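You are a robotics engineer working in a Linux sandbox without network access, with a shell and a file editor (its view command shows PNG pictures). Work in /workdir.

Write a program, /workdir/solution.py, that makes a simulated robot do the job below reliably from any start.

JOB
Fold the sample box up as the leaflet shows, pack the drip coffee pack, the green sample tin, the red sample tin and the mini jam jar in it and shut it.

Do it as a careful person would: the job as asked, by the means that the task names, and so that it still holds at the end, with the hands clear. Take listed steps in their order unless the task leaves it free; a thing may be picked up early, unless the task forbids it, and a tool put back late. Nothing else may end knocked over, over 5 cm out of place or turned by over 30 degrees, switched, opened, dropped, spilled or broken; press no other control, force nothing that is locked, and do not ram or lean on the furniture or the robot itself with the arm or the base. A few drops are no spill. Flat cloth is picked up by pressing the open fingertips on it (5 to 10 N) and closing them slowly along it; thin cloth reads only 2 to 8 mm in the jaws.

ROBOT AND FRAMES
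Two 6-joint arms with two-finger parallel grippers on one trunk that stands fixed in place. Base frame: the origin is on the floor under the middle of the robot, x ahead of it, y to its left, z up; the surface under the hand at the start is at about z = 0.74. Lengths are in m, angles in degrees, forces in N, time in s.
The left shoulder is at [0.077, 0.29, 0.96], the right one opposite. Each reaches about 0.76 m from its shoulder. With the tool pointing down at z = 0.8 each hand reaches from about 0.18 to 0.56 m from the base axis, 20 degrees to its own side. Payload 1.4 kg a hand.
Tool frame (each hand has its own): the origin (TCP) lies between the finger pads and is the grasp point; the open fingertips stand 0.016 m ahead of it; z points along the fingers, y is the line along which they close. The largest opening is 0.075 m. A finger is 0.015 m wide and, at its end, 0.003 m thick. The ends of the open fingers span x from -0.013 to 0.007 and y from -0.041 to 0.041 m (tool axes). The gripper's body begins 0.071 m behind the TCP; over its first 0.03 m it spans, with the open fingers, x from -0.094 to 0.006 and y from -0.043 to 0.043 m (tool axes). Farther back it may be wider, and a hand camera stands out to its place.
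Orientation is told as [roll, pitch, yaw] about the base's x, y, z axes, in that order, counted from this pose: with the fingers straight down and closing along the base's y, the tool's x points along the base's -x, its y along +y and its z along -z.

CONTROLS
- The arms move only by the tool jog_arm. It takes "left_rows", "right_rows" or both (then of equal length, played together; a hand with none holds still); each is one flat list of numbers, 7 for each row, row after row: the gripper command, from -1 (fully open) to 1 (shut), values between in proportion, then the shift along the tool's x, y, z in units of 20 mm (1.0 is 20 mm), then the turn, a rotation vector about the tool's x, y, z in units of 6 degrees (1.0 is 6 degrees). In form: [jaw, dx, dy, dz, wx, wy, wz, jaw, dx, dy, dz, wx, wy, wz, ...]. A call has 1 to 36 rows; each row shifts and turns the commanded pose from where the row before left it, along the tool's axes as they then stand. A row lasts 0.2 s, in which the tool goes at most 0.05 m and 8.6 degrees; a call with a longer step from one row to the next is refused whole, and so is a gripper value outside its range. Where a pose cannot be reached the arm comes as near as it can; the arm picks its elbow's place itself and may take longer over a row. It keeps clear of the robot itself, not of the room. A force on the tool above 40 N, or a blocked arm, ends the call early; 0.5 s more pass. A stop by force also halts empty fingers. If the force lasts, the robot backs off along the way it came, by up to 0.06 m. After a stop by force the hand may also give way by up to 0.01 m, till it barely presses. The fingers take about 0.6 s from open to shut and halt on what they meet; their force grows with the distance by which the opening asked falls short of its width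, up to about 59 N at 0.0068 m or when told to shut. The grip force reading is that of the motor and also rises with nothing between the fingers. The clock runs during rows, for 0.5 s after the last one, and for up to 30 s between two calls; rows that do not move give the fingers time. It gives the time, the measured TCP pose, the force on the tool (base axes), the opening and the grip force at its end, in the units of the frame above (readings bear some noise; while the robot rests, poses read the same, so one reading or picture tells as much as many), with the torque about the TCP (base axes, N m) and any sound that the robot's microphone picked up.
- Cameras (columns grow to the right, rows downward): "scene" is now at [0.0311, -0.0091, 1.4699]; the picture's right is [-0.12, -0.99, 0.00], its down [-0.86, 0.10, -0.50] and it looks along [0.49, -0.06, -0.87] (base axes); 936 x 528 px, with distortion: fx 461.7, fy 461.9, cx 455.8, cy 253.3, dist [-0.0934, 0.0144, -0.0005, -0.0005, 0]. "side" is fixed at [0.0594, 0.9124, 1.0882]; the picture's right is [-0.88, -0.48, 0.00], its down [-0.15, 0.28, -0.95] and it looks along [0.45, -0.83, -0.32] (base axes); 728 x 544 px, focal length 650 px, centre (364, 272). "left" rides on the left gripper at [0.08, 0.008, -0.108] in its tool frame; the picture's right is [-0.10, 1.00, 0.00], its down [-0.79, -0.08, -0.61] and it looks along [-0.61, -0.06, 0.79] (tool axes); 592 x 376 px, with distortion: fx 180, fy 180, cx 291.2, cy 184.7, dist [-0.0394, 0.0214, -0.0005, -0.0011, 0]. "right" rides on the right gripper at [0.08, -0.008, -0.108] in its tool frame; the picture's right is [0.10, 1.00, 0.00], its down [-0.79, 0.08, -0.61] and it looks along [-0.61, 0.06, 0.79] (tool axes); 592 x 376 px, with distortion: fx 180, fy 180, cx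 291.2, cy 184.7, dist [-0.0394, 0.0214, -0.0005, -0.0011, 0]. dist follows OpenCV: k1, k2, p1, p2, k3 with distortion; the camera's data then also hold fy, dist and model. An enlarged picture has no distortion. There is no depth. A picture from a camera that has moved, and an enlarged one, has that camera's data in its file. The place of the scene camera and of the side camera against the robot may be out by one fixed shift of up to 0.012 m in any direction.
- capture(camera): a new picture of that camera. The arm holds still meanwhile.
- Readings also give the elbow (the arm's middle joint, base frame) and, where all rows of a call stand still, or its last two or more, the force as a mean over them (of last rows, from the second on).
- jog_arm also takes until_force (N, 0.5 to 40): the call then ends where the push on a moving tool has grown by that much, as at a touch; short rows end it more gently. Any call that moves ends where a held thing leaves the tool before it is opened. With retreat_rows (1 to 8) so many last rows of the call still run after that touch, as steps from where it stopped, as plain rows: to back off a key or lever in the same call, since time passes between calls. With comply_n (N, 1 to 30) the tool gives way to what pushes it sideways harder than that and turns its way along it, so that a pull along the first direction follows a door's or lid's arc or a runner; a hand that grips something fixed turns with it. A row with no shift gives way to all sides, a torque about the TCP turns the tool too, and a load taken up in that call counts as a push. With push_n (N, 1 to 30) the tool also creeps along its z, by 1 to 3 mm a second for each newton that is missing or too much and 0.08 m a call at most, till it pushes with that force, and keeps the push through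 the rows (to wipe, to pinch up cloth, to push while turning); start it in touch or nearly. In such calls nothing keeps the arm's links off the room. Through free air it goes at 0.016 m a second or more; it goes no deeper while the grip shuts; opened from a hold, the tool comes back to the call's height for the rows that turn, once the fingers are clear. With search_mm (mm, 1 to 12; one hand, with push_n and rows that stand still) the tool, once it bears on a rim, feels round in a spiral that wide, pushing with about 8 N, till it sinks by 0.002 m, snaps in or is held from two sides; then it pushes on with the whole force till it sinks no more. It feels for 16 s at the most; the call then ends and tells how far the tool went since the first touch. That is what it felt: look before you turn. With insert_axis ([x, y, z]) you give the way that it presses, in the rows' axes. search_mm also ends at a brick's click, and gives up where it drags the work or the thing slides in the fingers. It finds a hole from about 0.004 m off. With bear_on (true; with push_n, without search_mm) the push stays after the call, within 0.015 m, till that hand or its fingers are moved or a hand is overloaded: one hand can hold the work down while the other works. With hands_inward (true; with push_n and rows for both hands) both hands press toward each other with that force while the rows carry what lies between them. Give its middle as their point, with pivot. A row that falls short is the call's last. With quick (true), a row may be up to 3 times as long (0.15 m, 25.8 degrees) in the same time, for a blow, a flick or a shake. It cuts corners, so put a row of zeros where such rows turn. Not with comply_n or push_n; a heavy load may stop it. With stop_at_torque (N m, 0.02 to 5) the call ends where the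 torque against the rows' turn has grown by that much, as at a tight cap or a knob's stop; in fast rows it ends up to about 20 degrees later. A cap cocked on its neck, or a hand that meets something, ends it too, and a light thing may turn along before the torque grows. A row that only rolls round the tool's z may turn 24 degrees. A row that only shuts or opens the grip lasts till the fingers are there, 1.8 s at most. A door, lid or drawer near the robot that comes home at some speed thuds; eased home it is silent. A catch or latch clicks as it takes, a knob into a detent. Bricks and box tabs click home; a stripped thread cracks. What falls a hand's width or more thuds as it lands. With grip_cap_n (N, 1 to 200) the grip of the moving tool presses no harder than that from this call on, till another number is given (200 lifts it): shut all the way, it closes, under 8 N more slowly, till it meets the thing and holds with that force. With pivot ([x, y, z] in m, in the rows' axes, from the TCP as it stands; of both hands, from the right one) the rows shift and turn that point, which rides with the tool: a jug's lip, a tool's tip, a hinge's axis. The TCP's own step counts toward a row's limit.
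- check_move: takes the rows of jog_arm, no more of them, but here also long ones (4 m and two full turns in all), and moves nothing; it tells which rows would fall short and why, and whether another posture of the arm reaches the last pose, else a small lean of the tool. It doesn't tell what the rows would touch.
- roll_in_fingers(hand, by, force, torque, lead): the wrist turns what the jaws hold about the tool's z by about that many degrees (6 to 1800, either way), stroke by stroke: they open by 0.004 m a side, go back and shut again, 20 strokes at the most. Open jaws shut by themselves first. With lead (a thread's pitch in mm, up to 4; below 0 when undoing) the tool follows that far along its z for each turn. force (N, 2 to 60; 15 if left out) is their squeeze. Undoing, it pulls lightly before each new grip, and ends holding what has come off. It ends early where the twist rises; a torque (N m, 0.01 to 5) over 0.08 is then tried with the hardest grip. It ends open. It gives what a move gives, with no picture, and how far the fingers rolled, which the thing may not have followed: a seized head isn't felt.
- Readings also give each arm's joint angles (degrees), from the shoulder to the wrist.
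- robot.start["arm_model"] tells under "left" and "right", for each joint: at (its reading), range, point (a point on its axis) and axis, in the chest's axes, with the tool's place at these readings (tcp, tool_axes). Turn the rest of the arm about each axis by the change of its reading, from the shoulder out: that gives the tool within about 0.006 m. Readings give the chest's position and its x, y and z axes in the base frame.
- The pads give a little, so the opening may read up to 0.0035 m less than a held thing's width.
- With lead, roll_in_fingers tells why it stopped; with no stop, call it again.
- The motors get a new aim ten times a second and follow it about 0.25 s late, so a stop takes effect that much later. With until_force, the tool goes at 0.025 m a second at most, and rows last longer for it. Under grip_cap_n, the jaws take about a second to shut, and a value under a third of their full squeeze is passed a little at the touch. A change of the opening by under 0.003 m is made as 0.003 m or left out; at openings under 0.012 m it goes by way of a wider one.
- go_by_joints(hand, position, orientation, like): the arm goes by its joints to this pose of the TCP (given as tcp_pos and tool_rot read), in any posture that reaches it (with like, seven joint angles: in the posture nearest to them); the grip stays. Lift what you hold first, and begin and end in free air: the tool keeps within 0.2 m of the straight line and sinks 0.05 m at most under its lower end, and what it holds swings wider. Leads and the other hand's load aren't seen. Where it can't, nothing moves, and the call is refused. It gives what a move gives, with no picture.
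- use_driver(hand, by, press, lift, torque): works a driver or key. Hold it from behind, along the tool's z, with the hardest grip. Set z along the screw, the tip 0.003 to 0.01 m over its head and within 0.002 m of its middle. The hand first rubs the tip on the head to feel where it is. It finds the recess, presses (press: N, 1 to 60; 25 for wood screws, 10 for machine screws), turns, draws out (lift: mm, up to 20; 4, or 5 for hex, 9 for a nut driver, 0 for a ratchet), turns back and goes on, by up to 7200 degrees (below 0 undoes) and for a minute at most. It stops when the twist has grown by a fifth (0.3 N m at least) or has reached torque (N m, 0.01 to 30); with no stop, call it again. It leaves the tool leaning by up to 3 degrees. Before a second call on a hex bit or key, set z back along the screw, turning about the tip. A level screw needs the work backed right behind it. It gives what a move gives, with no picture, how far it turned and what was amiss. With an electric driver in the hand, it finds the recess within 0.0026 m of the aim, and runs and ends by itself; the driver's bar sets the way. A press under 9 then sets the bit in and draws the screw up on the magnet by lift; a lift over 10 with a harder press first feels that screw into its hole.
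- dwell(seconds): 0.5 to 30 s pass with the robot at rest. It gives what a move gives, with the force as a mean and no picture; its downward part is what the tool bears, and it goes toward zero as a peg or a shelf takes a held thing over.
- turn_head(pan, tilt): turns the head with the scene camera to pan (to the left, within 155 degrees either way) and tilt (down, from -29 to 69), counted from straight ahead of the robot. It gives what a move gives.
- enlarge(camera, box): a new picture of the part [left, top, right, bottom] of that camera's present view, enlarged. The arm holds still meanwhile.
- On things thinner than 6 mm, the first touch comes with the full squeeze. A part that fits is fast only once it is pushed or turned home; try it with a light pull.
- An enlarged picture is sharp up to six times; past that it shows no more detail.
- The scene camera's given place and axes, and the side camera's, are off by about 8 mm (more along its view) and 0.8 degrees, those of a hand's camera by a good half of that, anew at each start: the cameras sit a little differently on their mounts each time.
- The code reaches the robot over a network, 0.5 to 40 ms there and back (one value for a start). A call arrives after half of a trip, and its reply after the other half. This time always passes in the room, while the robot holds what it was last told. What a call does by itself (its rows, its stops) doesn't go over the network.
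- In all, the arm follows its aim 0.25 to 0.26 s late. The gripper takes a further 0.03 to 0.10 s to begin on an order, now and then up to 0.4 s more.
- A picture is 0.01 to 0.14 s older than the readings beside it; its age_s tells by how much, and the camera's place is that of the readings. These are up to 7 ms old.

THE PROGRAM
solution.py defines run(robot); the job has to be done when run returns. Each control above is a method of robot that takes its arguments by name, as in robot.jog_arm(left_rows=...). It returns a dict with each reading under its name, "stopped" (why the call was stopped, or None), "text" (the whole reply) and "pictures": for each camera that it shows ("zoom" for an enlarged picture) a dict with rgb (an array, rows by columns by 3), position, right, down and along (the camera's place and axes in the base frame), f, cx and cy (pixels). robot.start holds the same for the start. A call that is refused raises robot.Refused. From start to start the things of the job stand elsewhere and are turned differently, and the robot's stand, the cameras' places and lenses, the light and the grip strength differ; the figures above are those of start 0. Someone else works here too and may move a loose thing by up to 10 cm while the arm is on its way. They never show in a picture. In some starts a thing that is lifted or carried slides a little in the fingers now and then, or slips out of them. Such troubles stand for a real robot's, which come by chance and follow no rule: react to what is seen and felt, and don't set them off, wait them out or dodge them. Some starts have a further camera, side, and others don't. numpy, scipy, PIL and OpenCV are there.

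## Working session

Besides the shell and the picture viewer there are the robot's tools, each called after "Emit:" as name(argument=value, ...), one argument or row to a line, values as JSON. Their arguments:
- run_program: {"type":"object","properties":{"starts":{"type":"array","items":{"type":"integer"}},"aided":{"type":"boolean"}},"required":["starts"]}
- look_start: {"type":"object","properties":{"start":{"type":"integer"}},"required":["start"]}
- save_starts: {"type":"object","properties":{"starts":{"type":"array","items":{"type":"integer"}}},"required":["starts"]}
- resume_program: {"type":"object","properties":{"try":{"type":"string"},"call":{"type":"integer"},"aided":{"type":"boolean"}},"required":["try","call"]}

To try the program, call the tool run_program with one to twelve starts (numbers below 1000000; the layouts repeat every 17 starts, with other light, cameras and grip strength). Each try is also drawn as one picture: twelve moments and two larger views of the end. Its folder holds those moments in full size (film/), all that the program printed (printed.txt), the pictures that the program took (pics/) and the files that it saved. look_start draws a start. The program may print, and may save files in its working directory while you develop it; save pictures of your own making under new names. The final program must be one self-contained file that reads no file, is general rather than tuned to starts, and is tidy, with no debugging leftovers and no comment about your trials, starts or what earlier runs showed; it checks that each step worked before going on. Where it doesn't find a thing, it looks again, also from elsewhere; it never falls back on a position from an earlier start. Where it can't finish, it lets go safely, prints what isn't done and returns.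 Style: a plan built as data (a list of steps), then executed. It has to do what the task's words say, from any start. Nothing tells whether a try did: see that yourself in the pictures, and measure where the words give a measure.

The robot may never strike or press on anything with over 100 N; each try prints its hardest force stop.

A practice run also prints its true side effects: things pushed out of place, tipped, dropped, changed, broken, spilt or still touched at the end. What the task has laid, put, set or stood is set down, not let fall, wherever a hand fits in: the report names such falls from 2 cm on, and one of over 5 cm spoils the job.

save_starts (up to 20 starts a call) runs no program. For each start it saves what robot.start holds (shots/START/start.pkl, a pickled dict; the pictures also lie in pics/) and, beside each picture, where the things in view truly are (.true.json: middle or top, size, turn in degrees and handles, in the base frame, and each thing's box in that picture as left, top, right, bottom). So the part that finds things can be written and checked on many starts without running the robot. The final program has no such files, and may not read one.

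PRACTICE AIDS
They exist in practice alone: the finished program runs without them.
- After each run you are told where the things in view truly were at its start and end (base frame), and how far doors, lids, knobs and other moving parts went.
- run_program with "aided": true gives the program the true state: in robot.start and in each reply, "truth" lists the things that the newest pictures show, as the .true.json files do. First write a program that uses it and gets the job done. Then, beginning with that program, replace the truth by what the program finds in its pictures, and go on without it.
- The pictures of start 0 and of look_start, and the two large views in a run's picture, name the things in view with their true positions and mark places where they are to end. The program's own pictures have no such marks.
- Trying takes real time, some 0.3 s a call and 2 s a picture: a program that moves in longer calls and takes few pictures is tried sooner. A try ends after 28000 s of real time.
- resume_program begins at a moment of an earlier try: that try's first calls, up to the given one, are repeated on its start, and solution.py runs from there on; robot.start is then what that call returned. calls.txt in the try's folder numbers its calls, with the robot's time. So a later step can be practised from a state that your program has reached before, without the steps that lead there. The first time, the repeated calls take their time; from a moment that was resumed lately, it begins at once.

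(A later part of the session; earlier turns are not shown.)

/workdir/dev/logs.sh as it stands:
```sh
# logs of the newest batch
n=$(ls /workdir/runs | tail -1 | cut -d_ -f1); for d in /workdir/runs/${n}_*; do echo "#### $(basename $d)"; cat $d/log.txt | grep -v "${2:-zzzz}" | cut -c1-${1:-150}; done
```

Emit:
resume_program(
  try="122_start1",
  call=355,
  aided=true,
)

```text
start 1: the program ran to its end; ended at 486 s after 19 calls; force stops 0; side effects: sb box is still touched; sb box front is still touched; sb box inner is still touched; picture: runs/124_start1/film.png
truly, at the start (base frame, m): sample box middle [0.365, 0.077, 0.741], turned 9.0 degrees; drip coffee pack middle [0.269, -0.268, 0.754], turned -153.0 degrees; sample box inside top [0.365, 0.079, 0.743], turned 9.0 degrees; sample tin middle [0.543, -0.178, 0.754], turned -13.0 degrees; sample tin middle [0.379, -0.226, 0.754], turned 1.0 degrees; mini jam jar middle [0.284, -0.163, 0.757], turned 156.0 degrees; sample box left side middle [0.255, 0.06, 0.741], turned to 0.0 degrees (shut 90.0, open 0.0); sample box inner wall middle [0.389, -0.082, 0.741], turned to 0.0 degrees (shut 90.0, open 0.0); sample box left front ear middle [0.271, -0.044, 0.741], turned to -0.0 degrees (shut 90.0, open 0.0); sample box left back ear middle [0.239, 0.163, 0.741], turned to 0.0 degrees (shut 90.0, open 0.0); sample box wall top middle [0.385, -0.054, 0.741], turned to -0.0 degrees (shut 90.0, open 0.0); sample box front wall middle [0.381, -0.026, 0.741], turned to -0.0 degrees (shut 90.0, open 0.0); sample box back wall middle [0.349, 0.18, 0.741], turned to -0.0 degrees (shut 90.0, open 0.0); sample box left lid wing middle [0.234, 0.266, 0.741], turned to 0.0 degrees (shut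 90.0, open 0.0); sample box right side middle [0.475, 0.094, 0.741], turned to 0.0 degrees (shut 90.0, open 0.0); sample box lid middle [0.334, 0.278, 0.741], turned to 0.0 degrees (shut 90.0, open 0.0)
truly, at the end (base frame, m): sample box middle [0.4, 0.147, 0.741], turned 5.0 degrees; drip coffee pack middle [0.3, -0.299, 0.754], turned -180.0 degrees; sample box inside top [0.4, 0.148, 0.743], turned 5.0 degrees; sample tin middle [0.552, -0.304, 0.755], turned -13.0 degrees; sample tin middle [0.476, -0.266, 0.755], turned 2.0 degrees; mini jam jar middle [0.396, -0.307, 0.757], turned 156.0 degrees; sample box wall top middle [0.407, 0.072, 0.795], turned to 15.4 degrees (shut 90.0, open 0.0); sample box inner wall middle [0.405, 0.097, 0.796], turned to 76.0 degrees (shut 90.0, open 0.0); sample box front wall middle [0.407, 0.069, 0.767], turned to 92.9 degrees (shut 90.0, open 0.0); sample box left front ear middle [0.343, 0.073, 0.771], turned to 105.2 degrees (shut 90.0, open 0.0); sample box right back ear middle [0.456, 0.226, 0.771], turned to 93.3 degrees (shut 90.0, open 0.0); sample box back wall middle [0.39, 0.251, 0.742], turned to 0.0 degrees (shut 90.0, open 0.0); sample box right side middle [0.491, 0.155, 0.766], turned to 79.4 degrees (shut 90.0, open 0.0); sample box left back ear middle [0.33, 0.214, 0.771], turned to 94.3 degrees (shut 90.0, open 0.0); sample box right front ear middle [0.469, 0.086, 0.771], turned to 106.5 degrees (shut 90.0, open 0.0); sample box left side middle [0.309, 0.138, 0.766], turned to 79.3 degrees (shut 90.0, open 0.0)
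truly, parts that move: sample box left side turns from 90 (shut) to 0 (open) degrees: 0 at the start, 0 to 79.3 on the way, 79.3 at the end; sample box inner wall turns from 90 (shut) to 0 (open) degrees: 0 at the start, 0 to 76 on the way, 76 at the end; sample box left front ear turns from 90 (shut) to 0 (open) degrees: -0 at the start, -0 to 105.5 on the way, 105.2 at the end; sample box left back ear turns from 90 (shut) to 0 (open) degrees: 0 at the start, 0 to 94.3 on the way, 94.3 at the end; sample box wall top turns from 90 (shut) to 0 (open) degrees: -0 at the start, -0 to 17.3 on the way, 15.4 at the end; sample box front wall turns from 90 (shut) to 0 (open) degrees: -0 at the start, -0 to 94 on the way, 92.9 at the end; sample box back wall turns from 90 (shut) to 0 (open) degrees: -0 at the start, -0 to 0.1 on the way, 0 at the end; sample box left lid wing turns from 90 (shut) to 0 (open) degrees: 0 at the start, 0 to 0 on the way, 0 at the end
```

```bash
cd /workdir; cat src/c_hand.py
```

```text
# --------------------------------------------------------------------------- the arms

JOINTS = [0, 1, 3, 4, 5, 6]                             # the third reading is a dummy
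STIFFNESS = np.array([80, 80, 80, 10, 10, 10.0])        # of the joint servos, N m / rad
FLEX = np.array([0.03, 0.03, 0.03, 0.55, 0.55, 0.55])   # unseen by the encoders, degrees / N m
MASSES = np.array([1.47, 0.98, 0.47, 0.4, 0.75])        # links and gripper, kg
SPARE = np.array([2, 2, 18, 2, 2, 2])                   # of each joint's range, degrees
DECK = (0.185, 0.865)                                   # the hands stay ahead of or above the robot's deck
BULK = np.array([(0.08, 0, -0.108)] + [(x, y, -0.071) for x in (0.006, -0.094) for y in (-0.043, 0.043)])


@dataclass
class Aim:
    """Where a fingertip is to be and what it is to exert there.

    `finger` is -1 or 1 for the finger on that side of the tool's y, 0 for between them.
    `squeeze` asks the jaws for that much less than `width`."""
    tip: np.ndarray
    axes: np.ndarray
    width: float = OPEN
    finger: int = 0
    force: np.ndarray = field(default_factory=NONE.copy)
    torque: np.ndarray = field(default_factory=NONE.copy)
    squeeze: float = 0.0
    rows: int = 1

    @property
    def tcp(self):
        return self.tip - self.axes @ [0, self.finger * self.width / 2, TIP]

    @property
    def jaw(self):
        return float(np.clip(1 - 2 * (self.width - self.squeeze) / OPEN, -1, 1))

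    def but(self, **changes):
        return replace(self, **changes)

    def raised(self, height):
        """The same pose higher up, and exerting nothing."""
        return Aim(self.tip + height * Z, self.axes, self.width, self.finger, squeeze=self.squeeze)


class Arm:
    """Kinematics of one arm, with the errors that calibration finds."""

    def __init__(self, start, name):
        model = start["arm_model"][name]
        self.home, self.range = np.array(model["at"])[JOINTS], np.array(model["range"])[JOINTS]
        self.points = np.array(model["point"])[JOINTS] + start["chest position"]
        self.spindles = unit(np.array(model["axis"])[JOINTS])
        self.tcp = np.array(model["tcp"]) + start["chest position"]
        self.tool = Rotation.from_matrix(np.array(model["tool_axes"]).T).as_matrix()
        self.offsets, self.shift = np.zeros(6), np.zeros(3)

    def forward(self, joints):
        """TCP, tool axes, and a point on and the direction of each joint's axis."""
        axes, shift, points, spindles = np.eye(3), np.zeros(3), [], []
        for point, spindle, angle in zip(self.points, self.spindles, joints - self.home):
            points.append(axes @ point + shift)
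            spindles.append(axes @ spindle)
            rotation = turn(spindle, angle)
            axes, shift = axes @ rotation, shift + axes @ (point - rotation @ point)
        return axes @ self.tcp + shift, axes @ self.tool, np.array(points), np.array(spindles)

    def inverse(self, tcp, axes, joints):
        """Joint angles near the given ones for a pose, and by how far they miss it."""
        for _ in range(60):
            place, now, points, spindles = self.forward(joints)
            error = np.r_[tcp - place, 0.2 * now @ between(now, axes)]
            if np.linalg.norm(error) < 5e-5:
                break
            jacobian = np.r_[np.cross(spindles, place - points).T, 0.2 * spindles.T]
            step = np.degrees(np.linalg.solve(jacobian.T @ jacobian + 2e-5 * np.eye(6), jacobian.T @ error))
            joints = np.clip(joints + step * min(1, 25 / np.abs(step).max()), *self.range.T)
        return joints, np.linalg.norm(error)

    def loads(self, joints, aim=None):
        """Torques on the joints from the arm's weight, and those that an aim's push needs."""
        tcp, axes, points, spindles = self.forward(joints)
        centres = np.array([(points[1] + points[2]) / 2, (points[2] + points[3]) / 2, points[4], points[5],
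                            tcp + axes @ [-0.03, 0, -0.09]])
        beyond = np.arange(5) >= np.arange(6)[:, None] - 1
        weight = -9.81 * (np.cross(spindles[:, None], centres - points[:, None])[..., 2] * beyond) @ MASSES
        if aim is None:
            return weight, np.zeros(6)
        contact = tcp + axes @ [0, aim.finger * aim.width / 2, TIP]
        return weight, np.cross(spindles, contact - points) @ aim.force + spindles @ aim.torque

    def command(self, aim, joints):
        """Joint command for an aim, the true joint angles there, and the miss."""
        joints, miss = self.inverse(aim.tcp - self.shift, aim.axes, joints)
        weight, push = self.loads(joints, aim)
        return joints - self.offsets - FLEX * (weight - push) + np.degrees(push / STIFFNESS), joints, miss

    def true_pose(self, joints, aim=None):
        weight, push = self.loads(joints, aim)
        tcp, axes, _, _ = self.forward(joints + self.offsets + FLEX * (weight - push))
        return tcp + self.shift, axes


class Hand:
    """Moves one arm by aims and takes its camera's pictures."""

    def __init__(self, link, name):
        self.link, self.name = link, name
        self.arm = Arm(link.state, name)
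        self.mount = np.zeros(6)
        self.table = None
        self.aim = None
        self.trim = np.zeros(6)
        self.target = self.reading
        self.adrift = True

    @property
    def reading(self):
        return np.array(self.link.state[self.name + "_tcp_pos"]), tool(*self.link.state[self.name + "_tool_rot"])

    @property
    def joints(self):
        return np.array(self.link.state[self.name + "_joint angles"])[JOINTS]

    @property
    def width(self):
        return min(self.link.state[self.name + "_opening"], OPEN)

    @property
    def axes(self):
        return self.arm.true_pose(self.joints, self.aim)[1]

    def tip(self, finger=0):
        tcp, axes = self.arm.true_pose(self.joints, self.aim)
        return tcp + axes @ [0, finger * self.width / 2, TIP]

    def here(self, **changes):
        """An aim at the present pose."""
        return Aim(self.tip(), self.axes, self.width).but(**changes)

    def solve(self, aim, joints=None):
        """Joint command and true joint angles for an aim, or None where it is out of reach."""
        for seed in (self.joints if joints is None else joints, np.array([0, 60, 60, 40, 90, 0.0])):
            command, found, miss = self.arm.command(aim, seed)
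            if miss < 0.003:
                return command, found
        return None

    def can(self, *aims):
        """Whether the arm has room for these aims, within its joints' range and clear of its deck."""
        for aim in aims:
            x, _, z = (aim.tcp + BULK @ aim.axes.T).T
            solved = None if ((x < DECK[0]) & (z < DECK[1])).any() else self.solve(aim)
            if solved is None or (np.abs(solved[0] - self.arm.range.mean(1)) > np.ptp(self.arm.range, axis=1) / 2 - SPARE).any():
                return False
        return True

    def drawn_in(self, aim):
        """An aim in free air, moved toward the shoulder if it lies too far out."""
        inward = unit((self.arm.points[0] - aim.tip) * [1, 1, 0])
        nearer = (aim.but(tip=aim.tip + pull * inward) for pull in np.arange(0, 0.1, 0.012))
        return next(filter(self.can, nearer), aim)

    def bearable(self, aim, limit=0.09):
        """The aim with no more force than a command within `limit` of it gives."""
        solved = self.solve(aim)
        lead = np.linalg.norm(self.arm.forward(solved[0])[0] - self.arm.forward(solved[1] - self.arm.offsets)[0]) if solved else 0
        share = limit / max(lead, limit)
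        return aim.but(force=share * aim.force, torque=share * aim.torque)

    def move(self, *aims, step=0.03, swing=7, rest=1, grip=None):
        """Go through the aims in straight lines; tells whether the arm ran to the end."""
        rows, joints, (tcp, axes) = [], self.joints, self.target
        for aim in aims:
            solved = self.solve(aim, joints)
            if solved is None:
                raise Trouble(f"the {self.name} hand cannot reach {aim.tip.round(3).tolist()}")
            joints = solved[1]
            goal, goal_axes, _, _ = self.arm.forward(solved[0] + self.trim)
            spin = between(axes, goal_axes)
            count = max(aim.rows, int(np.ceil(max(np.linalg.norm(goal - tcp) / step,
                                                  np.degrees(np.linalg.norm(spin)) / swing))))
            for _ in range(count):
                rows.append([aim.jaw, *(axes.T @ (goal - tcp) / count / 0.02), *(np.degrees(spin) / count / 6)])
                axes = axes @ twist(spin / count)
            tcp = goal
        rows += [[aims[-1].jaw] + [0] * 6] * rest
        self.aim, self.target = aims[-1], (tcp, axes)
        options = {} if grip is None else {"grip_cap_n": grip}
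        for first in range(0, len(rows), 36):
            flat = [float(value) for row in rows[first:first + 36] for value in row]
            reply = self.link.call("jog_arm", **{self.name + "_rows": flat}, **options)
            if reply["stopped"] or any("out of reach" in key for key in reply):
                self.aim, self.target, self.adrift = self.aim.raised(0), self.reading, True
                self.trim = np.zeros(6)
                return False
        return True

    def insist(self, *aims, **options):
        """Move, and after a stop go on to the last aim."""
        return self.move(*aims, **options) or self.move(aims[-1], **options)

    def swing_to(self, aim):
        """Go by the joints through free air; the grip stays."""
        solved = self.solve(aim)
        if solved is None:
            raise Trouble(f"the {self.name} hand cannot reach {aim.tip.round(3).tolist()}")
        tcp, axes, _, _ = self.arm.forward(solved[0])
        self.trim = np.zeros(6)
        try:
            reply = self.link.call("go_by_joints", hand=self.name, position=tcp.tolist(),
                                   orientation=angles_of(axes).tolist(), like=np.insert(solved[0], 2, 0).tolist())
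        except self.link.robot.Refused:
            self.insist(aim)
            return
        self.aim, self.adrift = aim, bool(reply["stopped"])
        self.target = self.reading if self.adrift else (tcp, axes)

    def rise(self, height):
        """Go straight up, if the fingertips are lower than this above the table."""
        self.trim = np.zeros(6)
        lack = TABLE + height - min(self.tip(-1)[2], self.tip(1)[2])
        for share in (1, 0.8, 0.6):
            aim = self.here(tip=self.tip() + share * lack * Z)
            if lack > 0.006 and self.solve(aim):
                self.insist(aim, rest=0)
                return

    def let_go(self, height=0.07):
        """Stop pressing and go straight up."""
        self.insist(self.aim.raised(0), self.aim.raised(0.03), self.drawn_in(self.aim.raised(height)), rest=0)

    def travel(self, aim, height=0.085):
        """Go to an aim in free air, over the box."""
        if np.linalg.norm((aim.tip - self.tip(aim.finger))[:2]) > 0.03 or \
                np.linalg.norm(between(self.axes, aim.axes)) > 0.5:
            self.rise(height)
            self.swing_to(self.drawn_in(aim.raised(max(0, TABLE + height - aim.tip[2]))))
        elif self.adrift:
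            self.swing_to(self.here())
        self.trim = np.zeros(6)
        self.insist(aim)

    def follow(self, aims, offset=NONE, tolerance=0.004, most=0.03, tries=3, grip=None):
        """Go through aims under load, carrying along an offset that makes up for the arm's lag."""
        for aim in aims:
            for _ in range(tries):
                self.insist(aim.but(tip=aim.tip + offset), rest=0, step=0.02, grip=grip)
                error = aim.tip - self.tip(aim.finger)
                offset = np.clip(offset + 0.85 * error, -most, most)
                if np.linalg.norm(error) < tolerance:
                    break
        return offset

    def settle(self, tolerance=0.002):
        """Trim the joint command until the arm stands at its aim in spite of friction."""
        for _ in range(3):
            if np.linalg.norm(self.arm.true_pose(self.joints, self.aim)[0] - self.aim.tcp) < tolerance:
                break
            self.trim = self.trim + 0.7 * (self.solve(self.aim)[0] - self.joints)
            self.move(self.aim.but(rows=1))

    def camera_pose(self, joints, mounted, aim=None):
        """True place and axes of the camera, from its nominal pose in the tool frame."""
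        tcp, axes = self.arm.true_pose(joints, aim)
        return tcp + axes @ (mounted[0] + self.mount[:3]), axes @ twist(self.mount[3:]) @ mounted[1]

    def parts(self, tcp, axes):
        """Corner points of the two fingers and of the body's front at a pose."""
        finger = np.array([(7, 0, 16), (-13, 0, 16), (7, 3, 16), (7, 16, -25), (7, 21, -52), (7, 0, -60),
                           (-60, 0, -35), (-80, 0, -70)]) / 1000 + self.width / 2 * Y
        body = np.array([(7, 42, -56), (10, 40, -82), (10, 30, -125)]) / 1000
        return [tcp + part @ axes.T for part in (finger, finger * [1, -1, 1], np.r_[body, body * [1, -1, 1]])]

    def solids(self):
        """Corner points of solids that cover the whole arm."""
        tcp, axes = self.arm.true_pose(self.joints, self.aim)
        _, _, joints, spindles = self.arm.forward(self.joints + self.arm.offsets)
        _, shoulder, elbow, pitch, yaw, _ = joints + self.arm.shift
        crook = elbow + 0.3 * turn(spindles[2], -60) @ (pitch - elbow)
        wrist, camera = tcp + np.array([(0, 0, -0.11), BULK[0]]) @ axes.T
        limbs = [(shoulder, elbow, 0.05), (elbow, crook, 0.05), (crook, pitch, 0.04), (pitch, yaw, 0.055),
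                 (yaw, wrist, 0.045), (wrist, camera, 0.022)]
        ball = unit(np.stack(np.meshgrid(*[(-1, 0, 1)] * 3), -1).reshape(-1, 3))
        rail = np.stack(np.meshgrid((-0.045, 0.02), (-0.066, 0.066), (-0.06, -0.1)), -1).reshape(-1, 3)
        return self.parts(tcp, axes) + [tcp + rail @ axes.T] + [np.r_[a + r * ball, b + r * ball] for a, b, r in limbs]

    def look(self, hidden=()):
        """A picture of the hand's camera, with the gripper and the `hidden` solids left out."""
        view = View(self.link.picture(self.name), self.table)
        tcp, axes = self.reading
        for part in self.parts(tcp, axes):
            view.hide(part)
        view.joints, view.mounted = self.joints, (axes.T @ (view.eye - tcp), axes.T @ view.axes)
        view.eye, view.axes = self.camera_pose(view.joints, view.mounted, self.aim)
        for part in hidden:
            view.hide(part)
        self.table = view.classify().table
        return view

    def calibrate(self, views):
        """Find the joint offsets, the base's shift and the camera's mount from fitted views."""
        spread = np.r_[[3.0] * 6, 0.015, 0.015, 0.005, [0.005] * 3, [0.01] * 3]

        def misfit(values):
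            self.arm.offsets, self.arm.shift, self.mount = np.split(values * spread, [6, 9])
            errors = []
            for view in views:
                eye, axes = self.camera_pose(view.joints, view.mounted)
                tip = view.mounted[1].T @ (TIP * Z - view.mounted[0])
                errors += [(view.eye + view.axes @ tip - eye - axes @ tip) / 0.001, between(axes, view.axes) / 0.005]
            return np.r_[np.ravel(errors), values]

        start = np.r_[self.arm.offsets, self.arm.shift, self.mount] / spread
        errors = misfit(least_squares(misfit, start, loss="soft_l1").x)[:-len(spread)]
        return 0.001 * np.linalg.norm(errors.reshape(-1, 2, 3)[:, 0], axis=1)


class Link:
    """The robot's newest readings, and the clicks that it has heard."""

    def __init__(self, robot):
        self.robot, self.state, self.clicks = robot, dict(robot.start), 0

    def call(self, control, **arguments):
        reply = getattr(self.robot, control)(**arguments)
        self.state.update(reply)
        self.clicks += sum(line.count("click") for line in reply["text"].split("\n") if line.startswith("heard"))
        return reply

    def picture(self, camera):
        return self.robot.capture(camera=camera)["pictures"][camera]

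    def wait(self, seconds):
        self.call("dwell", seconds=seconds)
```

```bash
cd /workdir; sh dev/logs.sh 135 | sed 's/LFe=/e/;s/ RFe=/,/' | tail -n 40; cat dev/tail.py
```

```text
#### 124_start1
465 resumed /workdir/runs/123_start1/steps.pkl close the front wall 0.0
465 == 13 close the front wall (call 355, real 0) [0.401 0.145 y6 t0 L=78 R=77 e75,74 LBe=94 RBe=93 F=18 T=17 I=58]
467      r roll_i [-65  62] [-117    8] w75 g0 [ 1 14] 0 L=78 R=77 e75,74 F=18 T=17 I=58
468      r roll_i [-64  60] [-116    6] w75 g0 [ 1 14] 0 L=78 R=77 e75,74 F=18 T=17 I=58
469      r roll_i [-52  78] [-104   23] w75 g0 [ 1 14] 0 L=78 R=77 e75,74 F=40 T=17 I=58
470      r roll_i [-53  79] [-104   24] w75 g0 [ 1 14] 0 L=78 R=77 e75,74 F=41 T=17 I=58
471      r roll_i [-50  82] [-101   27] w75 g0 [ 1 14] 0 L=77 R=77 e75,74 F=46 T=17 I=58
472      r roll_i [-50  84] [-102   29] w75 g0 [ 1 14] 0 L=77 R=76 e75,75 F=47 T=17 I=58
472      r roll_i [-40  90] [-92  35] w75 g0 [ 1 14] 0 L=74 R=73 e81,81 F=66 T=17 I=58
473      r roll_i [-28  93] [-80  39] w75 g1 [ 1 14] 0 L=74 R=73 e91,93 F=86 T=15 I=55
474      r roll_i [-36  74] [-73  43] w48 g1 [ 0 16] 0 L=75 R=74 e105,104 F=94 T=13 I=52
475      r roll_i [-36  73] [-73  43] w48 g0 [ 0 16] 0 L=75 R=74 e105,104 F=94 T=14 I=52
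476      r roll_i [-36  71] [-73  41] w48 g1 [ 0 16] 0 L=75 R=74 e102,103 F=93 T=14 I=56
477      r roll_i [-34  69] [-73  40] w48 g3 [ 0 16] 0 L=75 R=75 e103,105 F=94 T=14 I=60
479      r roll_i [-35  67] [-72  40] w46 g4 [ 0 16] 0 L=76 R=75 e103,104 F=93 T=12 I=66
480      r roll_i [-34  65] [-72  39] w46 g4 [ 0 16] 0 L=76 R=76 e104,106 F=93 T=13 I=68
481      r roll_i [-33  63] [-72  38] w46 g5 [ 0 16] 0 L=77 R=77 e105,106 F=93 T=13 I=70
482      r roll_i [-33  63] [-73  39] w46 g2 [ 0 16] 0 L=78 R=78 e105,106 F=93 T=15 I=70
483      r roll_i [-33  61] [-72  37] w46 g4 [ 0 16] 0 L=78 R=78 e106,107 F=93 T=15 I=73
485      r roll_i [-34  59] [-72  37] w45 g9 [ 0 16] 0 L=79 R=79 e105,106 F=93 T=15 I=75
486      r roll_i [-33  59] [-71  37] w44 g6 [ 0 16] 0 L=79 R=79 e105,106 F=93 T=15 I=76
486 caught False
486 -- caught (call 374)


# ============ dev harness ============
import pickle, glob, time, traceback, os, copy
np.set_printoptions(precision=1, suppress=True, linewidth=220)
_log = open('log.txt', 'w'); _views = []; _truth = {}; _J = [None]; _t0 = time.time()
SH = {'left side': 'left wall', 'right side': 'right wall', 'lid flap': 'flap', 'left lid wing': 'left wing', 'right lid wing': 'right wing'}
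AB = {'left wall': 'L', 'right wall': 'R', 'left front ear': 'LFe', 'right front ear': 'RFe', 'left back ear': 'LBe', 'right back ear': 'RBe', 'front wall': 'F', 'wall top': 'T', 'inner wall': 'I', 'back wall': 'B', 'lid': 'Lid', 'flap': 'Fl', 'left wing': 'LW', 'right wing': 'RW'}
def log(*a): print(f"{_J[0].link.state['time_s']:.0f}" if _J[0] else '', *a, file=_log, flush=True)
def _note(r):
    for t in r.get('truth', []):
        n = t['name'].replace('sample box ', ''); n = SH.get(n, n)
        if n == 'sample tin':
            old = [k for k in _truth if k.startswith('tin')]
            n = min(old, key=lambda k: np.linalg.norm(np.subtract(_truth[k]['centre'], t['centre']))) if old else 'tin0'
            if old and len(old) < 2 and np.linalg.norm(np.subtract(_truth[n]['centre'], t['centre'])) > 0.04: n = 'tin1'
        _truth[n] = t
def true_box():
    if 'sample box' not in _truth: return None
    t = _truth['sample box']; b = Box(t['centre'], t['yaw'])
    for k in NAMES[1:]: b.angle[k] = _truth.get(k, {}).get('now', 0.)
    return b
def st(*names):
    b = true_box()
    if b is None: return ''
    return f"[{b.centre[0]:.3f} {b.centre[1]:.3f} y{b.yaw:.0f} t{_truth['sample box']['tilt']} " + ' '.join(f'{v}={b.angle[k]:.0f}' for k, v in AB.items() if v in names or k in names or (not names and abs(b.angle[k]) > 1.5)) + ']'
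TRACE = {}; _calls = [0]; _last = ['']
def _call(self, control, _f=Link.call, **kw):
    try: r = _f(self, control, **kw)
    except self.robot.Refused as e: log('   !! refused', control, str(e)[:140]); raise
    _note(r); _calls[0] += 1
    odd = [str(v) for k, v in r.items() if ('reach' in k or k == 'stopped') and v] + [l for l in r['text'].split('\n') if l.startswith('heard')]
    msg = ' '.join(odd).split(' (the readings')[0].split('; ')[0].replace('the force on the tool passed its limit at', 'force')[:100]
    if odd and not ('would meet' in msg and _last[0] == 'meet'): log('   !!', msg, [f.name for f in traceback.extract_stack() if f.name not in ('move', 'insist', '_call', 'follow')][-1])
    for key, (names, ax) in TRACE.items():
        if key in str(_step[0]) and control == 'jog_arm':
            J = _J[0]; h = J.left if 'left_rows' in kw else J.right; fn = [f.name for f in traceback.extract_stack() if f.name not in ('move', 'insist', '_call', 'follow', 'settle')][-1]
            if fn in ('travel', 'rise', 'hold_down', 'let_go'): continue
            tip = lambda f: (J.box.of(h.tip(f))[ax] * 1000).round().astype(int)
            log('    ', h.name[0], fn[:6], tip(1), tip(-1) if h.width > 0.002 else '', f'w{h.width * 1000:.0f} g{r[h.name + "_grasp_force"]:.0f}', ((true_box().centre - J.box.centre)[:2] * 1000).round().astype(int) if _truth else '', st(*names.split()).split(' t')[-1][:-1])
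    _last[0] = 'meet' if 'would meet' in msg else ''
    return r
Link.call = _call
def _picture(self, camera):
    r = self.robot.capture(camera=camera); _note(r); p = r['pictures'][camera]; _calls[0] += 1; J = _J[0]
    rec = dict(camera=camera, pic={**p, 'rgb': cv2.imencode('.jpg', np.asarray(p['rgb'], np.uint8), [1, 97, cv2.IMWRITE_JPEG_SAMPLING_FACTOR, cv2.IMWRITE_JPEG_SAMPLING_FACTOR_444])[1]}, truth=dict(_truth), fresh=[t['name'] for t in r.get('truth', [])], job=_snap(J, 'room'), step=_step[0])
    with open('views.pkl', 'ab') as f: pickle.dump(rec, f)
    return p
Link.picture = _picture
def _plain(o):
    if isinstance(o, (list, tuple)): return type(o)(_plain(v) for v in o)
    if isinstance(o, dict): return {k: _plain(v) for k, v in o.items()}
    if type(o).__name__ in ('Hand', 'Arm', 'Box', 'Aim', 'Sample', 'Room'): return {'__class__': type(o).__name__, **{k: _plain(v) for k, v in vars(o).items() if k not in ('link', 'tint')}}
    return copy.deepcopy(o)
def _live(o, link):
    if isinstance(o, (list, tuple)): return type(o)(_live(v, link) for v in o)
    if isinstance(o, dict) and '__class__' in o:
        x = object.__new__(globals()[o['__class__']]); vars(x).update({k: _live(v, link) for k, v in o.items() if k != '__class__'})
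        if o['__class__'] == 'Hand': x.link = link
        if o['__class__'] == 'Sample': y = [s for s in samples() if s.name == x.name][0]; vars(y).update({k: v for k, v in vars(x).items() if k not in ('slot', 'grip', 'size', 'neck')}); return y
        return x
    if isinstance(o, dict): return {k: _live(v, link) for k, v in o.items()}
    return o
def _snap(J, *skip):
    d = _plain({k: v for k, v in vars(J).items() if k not in ('link', 'hands') + skip})
    return d, {k: v for k, v in J.link.state.items() if k not in ('pictures', 'truth')}
def _restore(snap, robot):
    J = object.__new__(Job); J.link = Link(robot); J.link.state = {**snap[1], **robot.start}
    vars(J).update(_live(snap[0], J.link)); J.hands = [J.left, J.right]; return J
_step = [0]
def dev_run(robot, stop=99, extra=None, tries=1):
    first = 0
    if robot.start['time_s'] > 0:
        best = None
        for f in sorted(glob.glob('/workdir/runs/*/steps.pkl'))[::-1][:40]:
            if os.path.getsize(f) < 10: continue
            for s in pickle.load(open(f, 'rb')):
                d = abs(s['job'][1]['time_s'] - robot.start['time_s'])
                if d < 2.5 and all(np.allclose(s['job'][1][h + '_tcp_pos'], robot.start[h + '_tcp_pos'], atol=4e-3) for h in HANDS) and (best is None or d < best[0] - 1e-6): best = d, f, s
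        s = best[2]; J = _J[0] = _restore(s['job'], robot); _truth.update(s['truth']); _calls[0] = s['call']
        first = [p[0] for p in PLAN].index(s['name']) if s['name'] in [p[0] for p in PLAN] else s['step']; log('resumed', best[1], s['name'], round(best[0], 2))
    else: J = _J[0] = Job(robot)
    _note(robot.start); steps = []
    for i in range(first, len(PLAN) + 1):
        name = PLAN[i][0] if i < len(PLAN) else 'end'; _step[0] = name
        steps.append(dict(step=i, name=name, job=_snap(J), truth=dict(_truth), call=_calls[0])); pickle.dump(steps, open('steps.pkl', 'wb'))
        log(f'== {i} {name} (call {_calls[0]}, real {time.time() - _t0:.0f})', st())
        if i == len(PLAN) or i >= stop: break
        for k in range(tries):
            try: PLAN[i][1](J); break
            except Exception as e:
                log('FAILED', repr(e), [(f.name, f.lineno) for f in traceback.extract_tb(e.__traceback__)][1:], st())
                if k == tries - 1 or not isinstance(e, (Trouble, robot.Refused)): return
                J.clear_hands()
    if extra: extra(J)
def _cal(self, views, _f=Hand.calibrate):
    e = _f(self, views)
    if len(views) > 6 or e.max() > 0.004: log('cal', self.name, len(views), self.arm.offsets, self.arm.shift * 1000, self.mount[:3] * 1000, np.degrees(self.mount[3:]), e * 1000)
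    return e
Hand.calibrate = _cal
def _fit(view, box, unsure, _f=fit_box):
    with open('views.pkl', 'ab') as f: pickle.dump(dict(fit=len(view), box=_plain(box), unsure=unsure, truth=dict(_truth), step=_step[0]), f)
    t = time.process_time(); b = _f(view, box, unsure); T = true_box()
    if b is None: log('  fit FAILED', st()); return b
    s = f'  fit {(b.centre - box.centre)[:2] * 1000} {b.yaw - box.yaw:.0f}'
    if T: s += f' err {(b.centre - T.centre)[:2] * 1000} {b.yaw - T.yaw:.1f} ' + ' '.join(f'{AB[k]}={b.angle[k]:.0f}/{T.angle[k]:.0f}' for k in NAMES[1:] if k in unsure or abs(b.angle[k] - T.angle[k]) > 6)
    else: s += ' ' + ' '.join(f'{AB[k]}={b.angle[k]:.0f}' for k in unsure)
    log(s, f'({time.process_time() - t:.1f}s)'); return b
fit_box = _fit
def true_sample(s):
    c = [t for k, t in _truth.items() if s.name.split()[-1] in k and 'centre' in t]
    return min(c, key=lambda t: np.linalg.norm(t['centre'][:2] - s.place[:2])) if c else None
def _fs(view, s, reach, twirl=9, _f=fit_sample):
    p = s.place; c = _f(view, s, reach, twirl); t = true_sample(s)
    if c < 0.9 or (t and np.linalg.norm(s.place[:2] - t['centre'][:2]) > 0.02) or (t and t['tilt']) or not t: log(f'  {s.name} {c:.2f} {s.place[:2] * 1000} moved {(s.place - p)[:2] * 1000}', f"err {(s.place[:2] - t['centre'][:2]) * 1000} z{t['centre'][2]} t{t['tilt']}" if t else '')
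    return c
fit_sample = _fs
def _holds(hand, s, _f=holds):
    ok = _f(hand, s)
    if not ok: log('  not held', hand.width)
    return ok
holds = _holds
def mark(name):
    steps = pickle.load(open('steps.pkl', 'rb')); J = _J[0]
    steps.append(dict(step=steps[-1]['step'], name=name, job=_snap(J), truth=dict(_truth), call=_calls[0])); pickle.dump(steps, open('steps.pkl', 'wb'))
    log(f'-- {name} (call {_calls[0]})')
def marked(f):
    def g(*a, **k): mark(f.__name__); return f(*a, **k)
    return g
```

View /workdir/runs/124_start1/film.png

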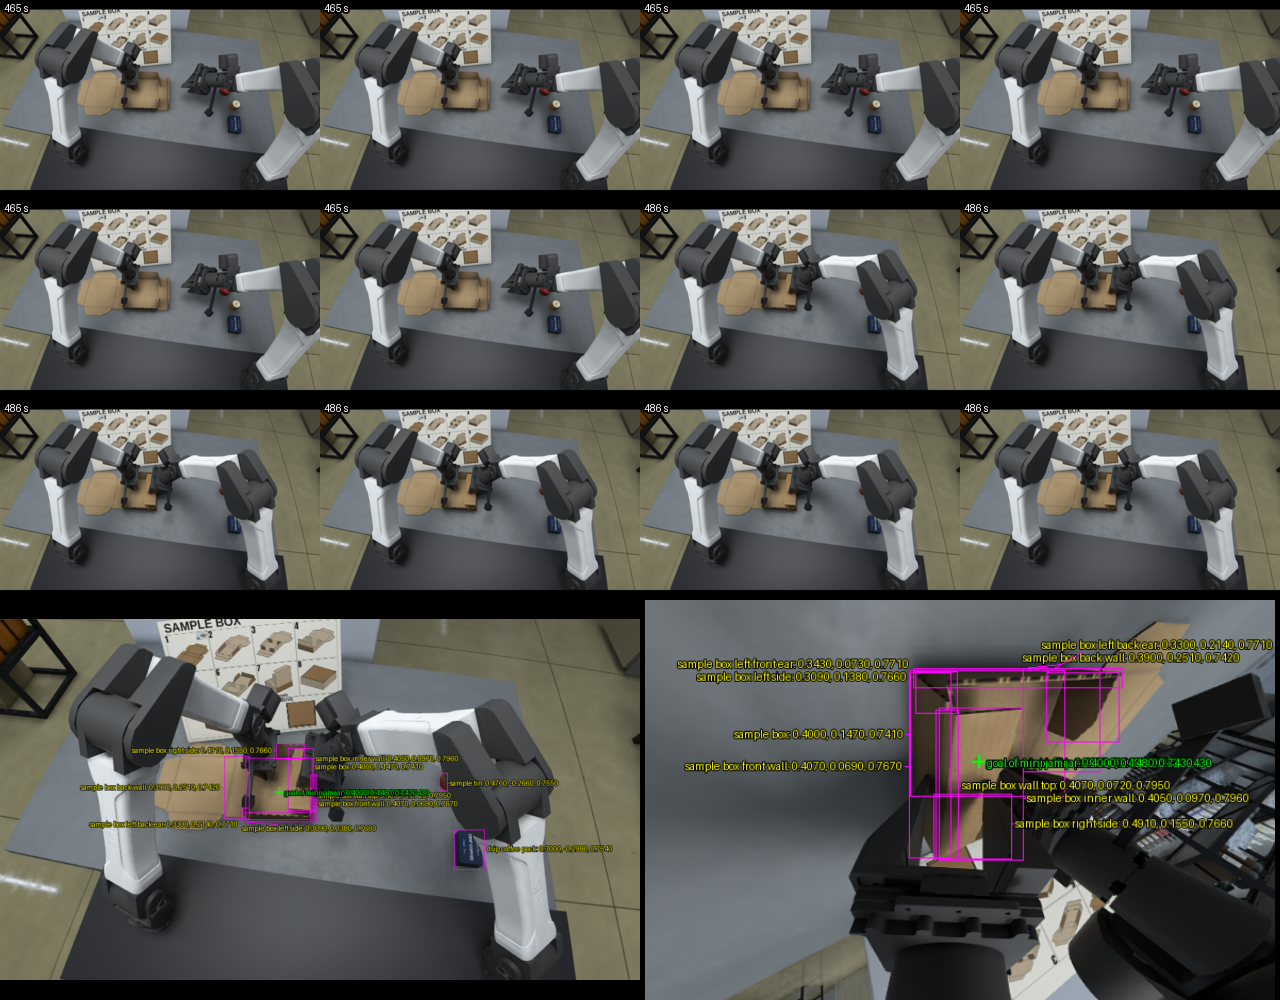

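```bash
cd /workdir; grep -l "click" runs/*/log.txt | tail -n 30 | tr '\n' ' '; echo; for r in 120 121 122 123; do echo "## $r"; grep -h " r \(latch\|roll\|close\|extra\)" runs/${r}_start*/log.txt | sed 's/LFe=/e/;s/ RFe=/,/' | awk '{ $2=""; print }' | cut -c1-110 | grep "I=1[0-9][0-9]" | head -n 14; done
```

```text
runs/050_start12/log.txt runs/069_start12/log.txt runs/096_start9/log.txt runs/097_start12/log.txt runs/099_start3/log.txt runs/101_start3/log.txt runs/102_start3/log.txt runs/105_start3/log.txt runs/106_start3/log.txt runs/119_start1/log.txt runs/119_start12/log.txt runs/119_start2/log.txt runs/119_start7/log.txt 
## 120
## 121
## 122
504  latch_ [-56 53] [-68 53] w12 g22 [ 4 23] 0 L=84 R=84 e92,91 F=91 T=24 I=109
511  latch_ [-51 8] [-81 8] w30 g0 [ 1 11] 0 L=87 R=87 e90,90 F=90 T=36 I=119
512  latch_ [-50 7] [-79 7] w30 g0 [ 1 11] 0 L=87 R=87 e90,90 F=90 T=35 I=120
514  latch_ [-65 9] [-78 8] w12 g22 [ 0 14] 1 L=87 R=87 e90,90 F=91 T=51 I=124
516  latch_ [-56 21] [-76 20] w19 g3 [ 3 15] 2 L=87 R=87 e90,90 F=90 T=44 I=122
519  latch_ [-61 22] [-77 21] w16 g4 [ 1 15] 2 L=88 R=88 e90,90 F=90 T=49 I=122
521  latch_ [-72 7] [-87 7] w14 g3 [-7 3] 0 L=88 R=88 e90,90 F=90 T=51 I=122
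523  latch_ [-69 7] [-98 13] w30 g0 [-7 4] 0 L=88 R=88 e90,90 F=90 T=51 I=121
524  latch_ [-62 8] [-91 14] w30 g0 [-3 9] 0 L=88 R=88 e90,90 F=90 T=49 I=121
526  latch_ [-57 17] [-66 18] w9 g33 [ 0 25] 3 L=88 R=88 e90,90 F=91 T=58 I=122
527  latch_ [-53 18] [-72 20] w20 g1 [ 1 19] 3 L=88 R=88 e90,90 F=90 T=48 I=120
530  latch_ [-58 21] [-74 23] w16 g4 [-1 17] 4 L=88 R=88 e90,90 F=90 T=49 I=122
532  latch_ [-59 8] [-76 10] w17 g6 [-3 18] 0 L=88 R=88 e90,90 F=90 T=53 I=121
533  latch_ [-57 7] [-87 9] w30 g0 [-3 18] 0 L=88 R=88 e90,90 F=90 T=54 I=121
## 123
490  extra [-40 31] [-83 21] w45 g26 [ 1 17] 0 L=92 R=92 e101,101 F=68 T=7 I=113
494  extra [-36 45] [-80 41] w45 g26 [ 2 19] 7 L=91 R=91 e96,96 F=69 T=7 I=113
495  extra [-36 41] [-80 37] w45 g27 [ 2 19] 6 L=92 R=92 e99,98 F=69 T=7 I=113
497  extra [-38 38] [-83 35] w46 g11 [ 2 19] 5 L=92 R=91 e96,96 F=69 T=11 I=109
499  extra [-44 23] [-90 20] w46 g9 [ 0 17] 0 L=91 R=91 e93,93 F=68 T=16 I=105
500  extra [-44 21] [-91 19] w46 g8 [ 0 17] 0 L=91 R=91 e89,89 F=68 T=17 I=104
502  extra [-48 27] [-95 27] w47 g9 [-4 11] 2 L=90 R=90 e89,89 F=68 T=17 I=104
502  extra [-42 29] [-88 29] w47 g9 [-4 17] 3 L=90 R=90 e88,88 F=68 T=17 I=104
505  extra [-51 27] [-98 27] w47 g8 [-6 10] 2 L=90 R=90 e88,88 F=68 T=17 I=104
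506  extra [-52 19] [-99 19] w47 g9 [-7 10] 0 L=90 R=90 e88,88 F=68 T=18 I=102
523  extra [-62 7] [-107 9] w45 g22 [-17 -1] 0 L=88 R=89 e88,91 F=70 T=19 I=100
524  extra [-64 5] [-109 7] w45 g22 [-17 -1] 0 L=88 R=89 e88,91 F=70 T=19 I=100
```

```bash
cd /workdir; cat src/f_fold.py; sed -n 1,110p src/a_model.py
```

```text
# ------------------------------------------------------------------ folding the panels

def span(length, inset, angle, roll):
    """Opening at which the outer finger holds a panel at an angle, the inner one `inset` inside its crease."""
    if angle - roll < 90:
        return length * cos(angle - roll) + inset * cos(roll) + HALF
    return (inset * sin(angle) + HALF) / sin(angle - roll)


def stroke(hand, plane, length, angle, lean, top, last_roll=40, dwell=5, press=22):
    """Bend a panel up by one stroke, to `top` at the most.

    The inner finger pins the card beside the crease.  The outer one closes on the panel's
    edge and lifts it as the hand rolls about the inner fingertip."""
    flat = angle < 13
    angle = 0 if flat else angle
    grip = 15 if flat else 12
    roll = first_roll = -2.3 if flat else np.interp(angle, [13, 35, 70], [-0.5, 1, 12])
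    inset = min(0.045, (OPEN - 0.0055 - length * cos(angle - roll)) / cos(roll))
    aim = Aim(plane.at(-inset, HALF), plane.axes(roll, lean), OPEN, -plane.outer)
    hand.insist(aim.raised(0.008))
    hand.settle()

    def pressing(force, share):
        return hand.bearable(aim.but(force=-force * Z, torque=np.cross(share * OPEN * plane.out, -force * Z), rows=2))

    hand.insist(pressing(7, 0.5), pressing(press + 2, 0.5 * flat))
    hand.trim = np.zeros(6)
    aim = aim.but(tip=hand.tip(aim.finger))
    inset = np.clip(-plane.of(aim.tip)[0], inset - 0.004, inset + 0.002)
    hand.insist(pressing(press + 2, 0.5 * flat).but(width=span(length, inset, angle, roll), squeeze=0.008, rows=4), rest=3, grip=grip)
    if flat:
        inset = np.clip(hand.width - length - HALF, inset - 0.006, inset)
    edge = length * sin(angle - roll) - inset * sin(roll)

    def bending(roll, angle, least):
        width = span(length, inset, angle, roll)
        return hand.bearable(aim.but(axes=plane.axes(roll, lean), width=width, force=-press * Z,
                                     squeeze=np.clip(width - least, 0, 0.007)))

    aims = []
    for roll in first_roll + (last_roll - first_roll) * np.array([0.17, 0.34, 0.5, 0.64, 0.77, 0.89, 1]):
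        angle = np.clip(roll + np.degrees(np.arcsin(min(1, (inset * sin(roll) + edge) / length))), angle, roll + 75)
        aims.append(bending(roll, min(angle, top), span(length, inset, top, roll)))
        if angle > top - 8 or not hand.solve(aims[-1].but(axes=plane.axes(roll + 6, lean))):
            break
    if hand.move(*aims, step=0.02, swing=8, grip=grip) and (angle - roll > 42 or angle > top - 8):
        least = span(length, inset, top, roll)
        hand.move(*[bending(roll, a, least - 0.003) for a in np.linspace(min(angle, top), top, 6)[1:]], step=0.02, rest=2, grip=18)
        if dwell and hand.width < least + 0.004:
            hand.link.wait(dwell)
    width, back = hand.width, max(first_roll, 4)
    aim = aim.but(tip=hand.tip(aim.finger))
    opening = [aim.but(axes=plane.axes(roll - (roll - back) * k / 8, lean), width=width + (OPEN - width) * k / 4, force=-11 * Z)
               for k in range(1, 5)]
    aim = aim.but(axes=plane.axes(back, lean))
    hand.insist(*opening, aim.but(force=-8 * Z), aim, aim.raised(0.008), step=0.02, rest=0)


def fold(job, name, goal, top, along=0.0, lean=0, **options):
    """Fold a panel up with the left hand till it stays at `goal` or more."""
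    def over(box):
        plane = Plane(box, name, along)
        return Aim(plane.at(0.005, 0.075), plane.axes(0, lean))

    for _ in range(14):
        job.watch(job.left, over, {name: (0, 110)})
        if job.box.angle[name] >= goal:
            return
        if not bring_back(job):
            stroke(job.left, Plane(job.box, name, along), length_of(name), job.box.angle[name], lean, top, **options)
    raise Trouble(f"the {name} does not stay up")


def hold_down(job, hand, place, axes, width, force=20):
    """Press the card to the table, so that the other hand can work on it."""
    def landing(box):
        return Aim(box.at(*place), box.axes @ axes, width)

    job.watch(hand, lambda box: landing(box).raised(0.075))
    if bring_back(job):
        job.watch(hand, lambda box: landing(box).raised(0.075))
    aim = landing(job.box)
    hand.insist(aim.raised(0.01), aim.but(force=-4 * Z, rows=2))
    hand.insist(hand.bearable(aim.but(tip=hand.tip(), force=-force * Z)), step=0.015)


def hold_base(job):
    hold_down(job, job.left, (0.025, 0.02, HALF), turn(X, -8) @ tool(0, -15, 0), 0.012)


def fold_ear(job, side, end, goal):
    """Sweep an ear in with one finger; a back ear is then pinched flat to its wall, to set it."""
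    name, s, e = f"{side} {end} ear", 1 if side == "right" else -1, 1 if end == "back" else -1
    hand = job.left if end == "back" else job.right
    sweeping = turn(Y, 6 * s) @ tool(0, -30 * (e < 0), 90)
    pinching = turn(X, -16) @ tool(0, 0, 90)

    def aim(box, out, inward, axes=sweeping, finger=-s, width=0.045, push=(0, 0), height=0.01, **more):
        """`out` runs from the ear's crease along its wall, `inward` toward the box's middle."""
        lead = 0 if axes is pinching else 0.0065 if e > 0 else 0.016
        return Aim(box.at(s * (0.0865 - inward), e * (0.076 + lead + out), height), box.axes @ axes, width, finger,
                   box.axes @ [-s * push[1], e * push[0], 0], **more)

    for attempt in range(5):
        job.watch(hand, lambda box: aim(box, 0.034, -0.02, height=0.075), {name: (0, 130 if attempt or job.box.angle[name] > 20 else 20)})
        angle, at = job.box.angle[name], partial(aim, job.box)
        if angle >= goal:
            return
        if angle < 45 or end == "front":
            hand.insist(at(0.034, -0.02, height=0.013))
            hand.settle(0.004)
            hand.trim = np.zeros(6)
            arc = [at(*0.034 * ray(a), push=2.2 * ray(a + 90)) for a in range(15, 91, 15)]
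            hand.move(at(0.034, -0.005), *arc, at(-0.006, 0.034, push=(-2.2, 0)), at(-0.019, 0.031, push=(-2.4, 0)), step=0.02)
            if end == "front":
                hand.move(at(-0.03, 0.025, push=(-2.2, -1.5)), step=0.02, rest=2)
                job.link.wait(5)
            hand.insist(at(-0.002, 0.034, push=(-1.2, 0)), at(0.012, 0.034, push=(-0.5, 0)), at(0.028, 0.03), step=0.025, rest=0)
        if end == "back":
            at = partial(at, axes=pinching, finger=s, width=0.055, height=0.014)
            hand.insist(at(0.042, 0.032))
            hand.settle(0.004)
            hand.trim = np.zeros(6)
            hand.move(at(0.01, 0.03, push=(-2, 0)), at(-0.02, 0.03, push=(-2.5, 0)), step=0.02)
            hand.move(at(-0.02, 0.028, width=0.034, push=(-2, 0), rows=2), at(-0.02, 0.012, width=0.014, push=(-1, 0), rows=3), rest=4, grip=10)
            job.link.wait(5)
            hand.insist(at(-0.02, 0.03, rows=3), at(0.022, 0.03), rest=0)
        hand.let_go()
    raise Trouble(f"the {name} does not stay in")


def fold_back_ears(job):
    hold_down(job, job.right, (0, -0.15 if job.box.angle["front wall"] < 20 else -0.035, HALF), tool(0, -28, 90), OPEN)
    for side in ("right", "left"):
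        fold_ear(job, side, "back", 85)
    job.right.let_go()


def check_back_ears(job):
    """Fold the back ears in again if a hand has pushed them out, for they would stop the back wall."""
    ears = dict.fromkeys(("left back ear", "right back ear"), (60, 112))
    job.watch(job.left, lambda box: Aim(box.at(0, 0.11, 0.085), box.axes @ tool(0, 0, 90)), ears)
    if min(job.box.angle[name] for name in ears) < 85:
        fold_back_ears(job)
        job.park(job.right)


def fold_front_ears(job):
    hold_base(job)
    for side in ("right", "left"):
        fold_ear(job, side, "front", 60)
    job.left.let_go()
    job.park(job.right)
"""Fold the sample box as its leaflet shows, pack the four samples and shut it.

The box is an articulated model that is fitted to the pictures before and after each
step.  The soft arms are first calibrated against the flat blank; they then press by
being commanded beyond the work, as far as the joints' stiffness asks for.

Box frame: origin in the middle of the base, x from the left to the right side wall,
y from the front wall to the lid.  Lengths are in m and angles in degrees unless noted.
"""
from contextlib import suppress
from dataclasses import dataclass, field, replace
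from functools import partial

import cv2
import numpy as np
from scipy.ndimage import map_coordinates
from scipy.optimize import least_squares
from scipy.spatial.transform import Rotation

X, Y, Z = np.eye(3)
NONE = np.zeros(3)
HANDS = ("left", "right")
TABLE = 0.74        # height of the table top
HALF = 0.0015       # half the card's thickness
TIP = 0.016         # from the TCP to the fingertips
OPEN = 0.075        # widest opening of the jaws


class Trouble(Exception):
    """A step cannot go on as planned."""


# --------------------------------------------------------------------------- geometry

def turn(axis, degrees):
    """Rotation matrix about a unit axis."""
    return cv2.Rodrigues(np.radians(degrees) * np.asarray(axis, float))[0]


def twist(vector):
    """Rotation matrix of a rotation vector in radians."""
    return cv2.Rodrigues(np.asarray(vector, float))[0]


def between(first, second):
    """Rotation vector (radians, axes of `first`) from one orientation to another."""
    return Rotation.from_matrix(first.T @ second).as_rotvec()


def tool(roll=0, pitch=0, yaw=0):
    """Tool axes for the robot's roll, pitch and yaw."""
    return turn(Z, yaw) @ turn(Y, pitch) @ turn(X, roll) @ np.diag([-1.0, 1, -1])


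def angles_of(axes):
    return Rotation.from_matrix(axes @ np.diag([-1.0, 1, -1])).as_euler("xyz", degrees=True)


def cos(degrees):
    return np.cos(np.radians(degrees))


def sin(degrees):
    return np.sin(np.radians(degrees))


def ray(degrees):
    return np.array([cos(degrees), sin(degrees)])


def unit(vectors):
    return vectors / (np.linalg.norm(vectors, axis=-1, keepdims=True) + 1e-12)


def dot(a, b):
    return (a * b).sum(-1)


# ---------------------------------------------------------------------------- the box

class Panel:
    """A convex piece of the flat blank, hinged to its parent (given in mm)."""

    def __init__(self, parent, hinge, outward, outline):
        self.parent = parent
        self.hinge = np.r_[hinge, 0] / 1000
        self.outward = np.r_[outward, 0.0]
        self.axis = np.cross(self.outward, Z)
        self.outline = np.c_[outline, np.zeros(len(outline))] / 1000
        self.middle = self.outline.mean(0)
        self.sides = np.roll(self.outline, -1, 0) - self.outline
        normals = unit(np.cross(self.sides, Z))
        self.normals = normals * np.sign(dot(normals, self.outline - self.middle))[:, None]
        self.limits = dot(self.normals, self.outline)

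    def holds(self, points):
        """Which points of the flat blank lie on this panel."""
        return (points @ self.normals.T <= self.limits).all(-1)


def blank():
    """The panels of the blank, parents first."""
    def across(parent, near, far, width, end=None):
        end = end or width
        return Panel(parent, (0, near), (0, np.sign(near)),
                     [(-width, near), (width, near), (end, far), (-end, far)])

    panels = {"base": Panel(None, (0, 0), (0, 1), [(-86.5, -79), (86.5, -79), (86.5, 79), (-86.5, 79)]),
              "front wall": across("base", -79, -129.4, 88),
              "wall top": across("front wall", -129.4, -136, 84.4),
```

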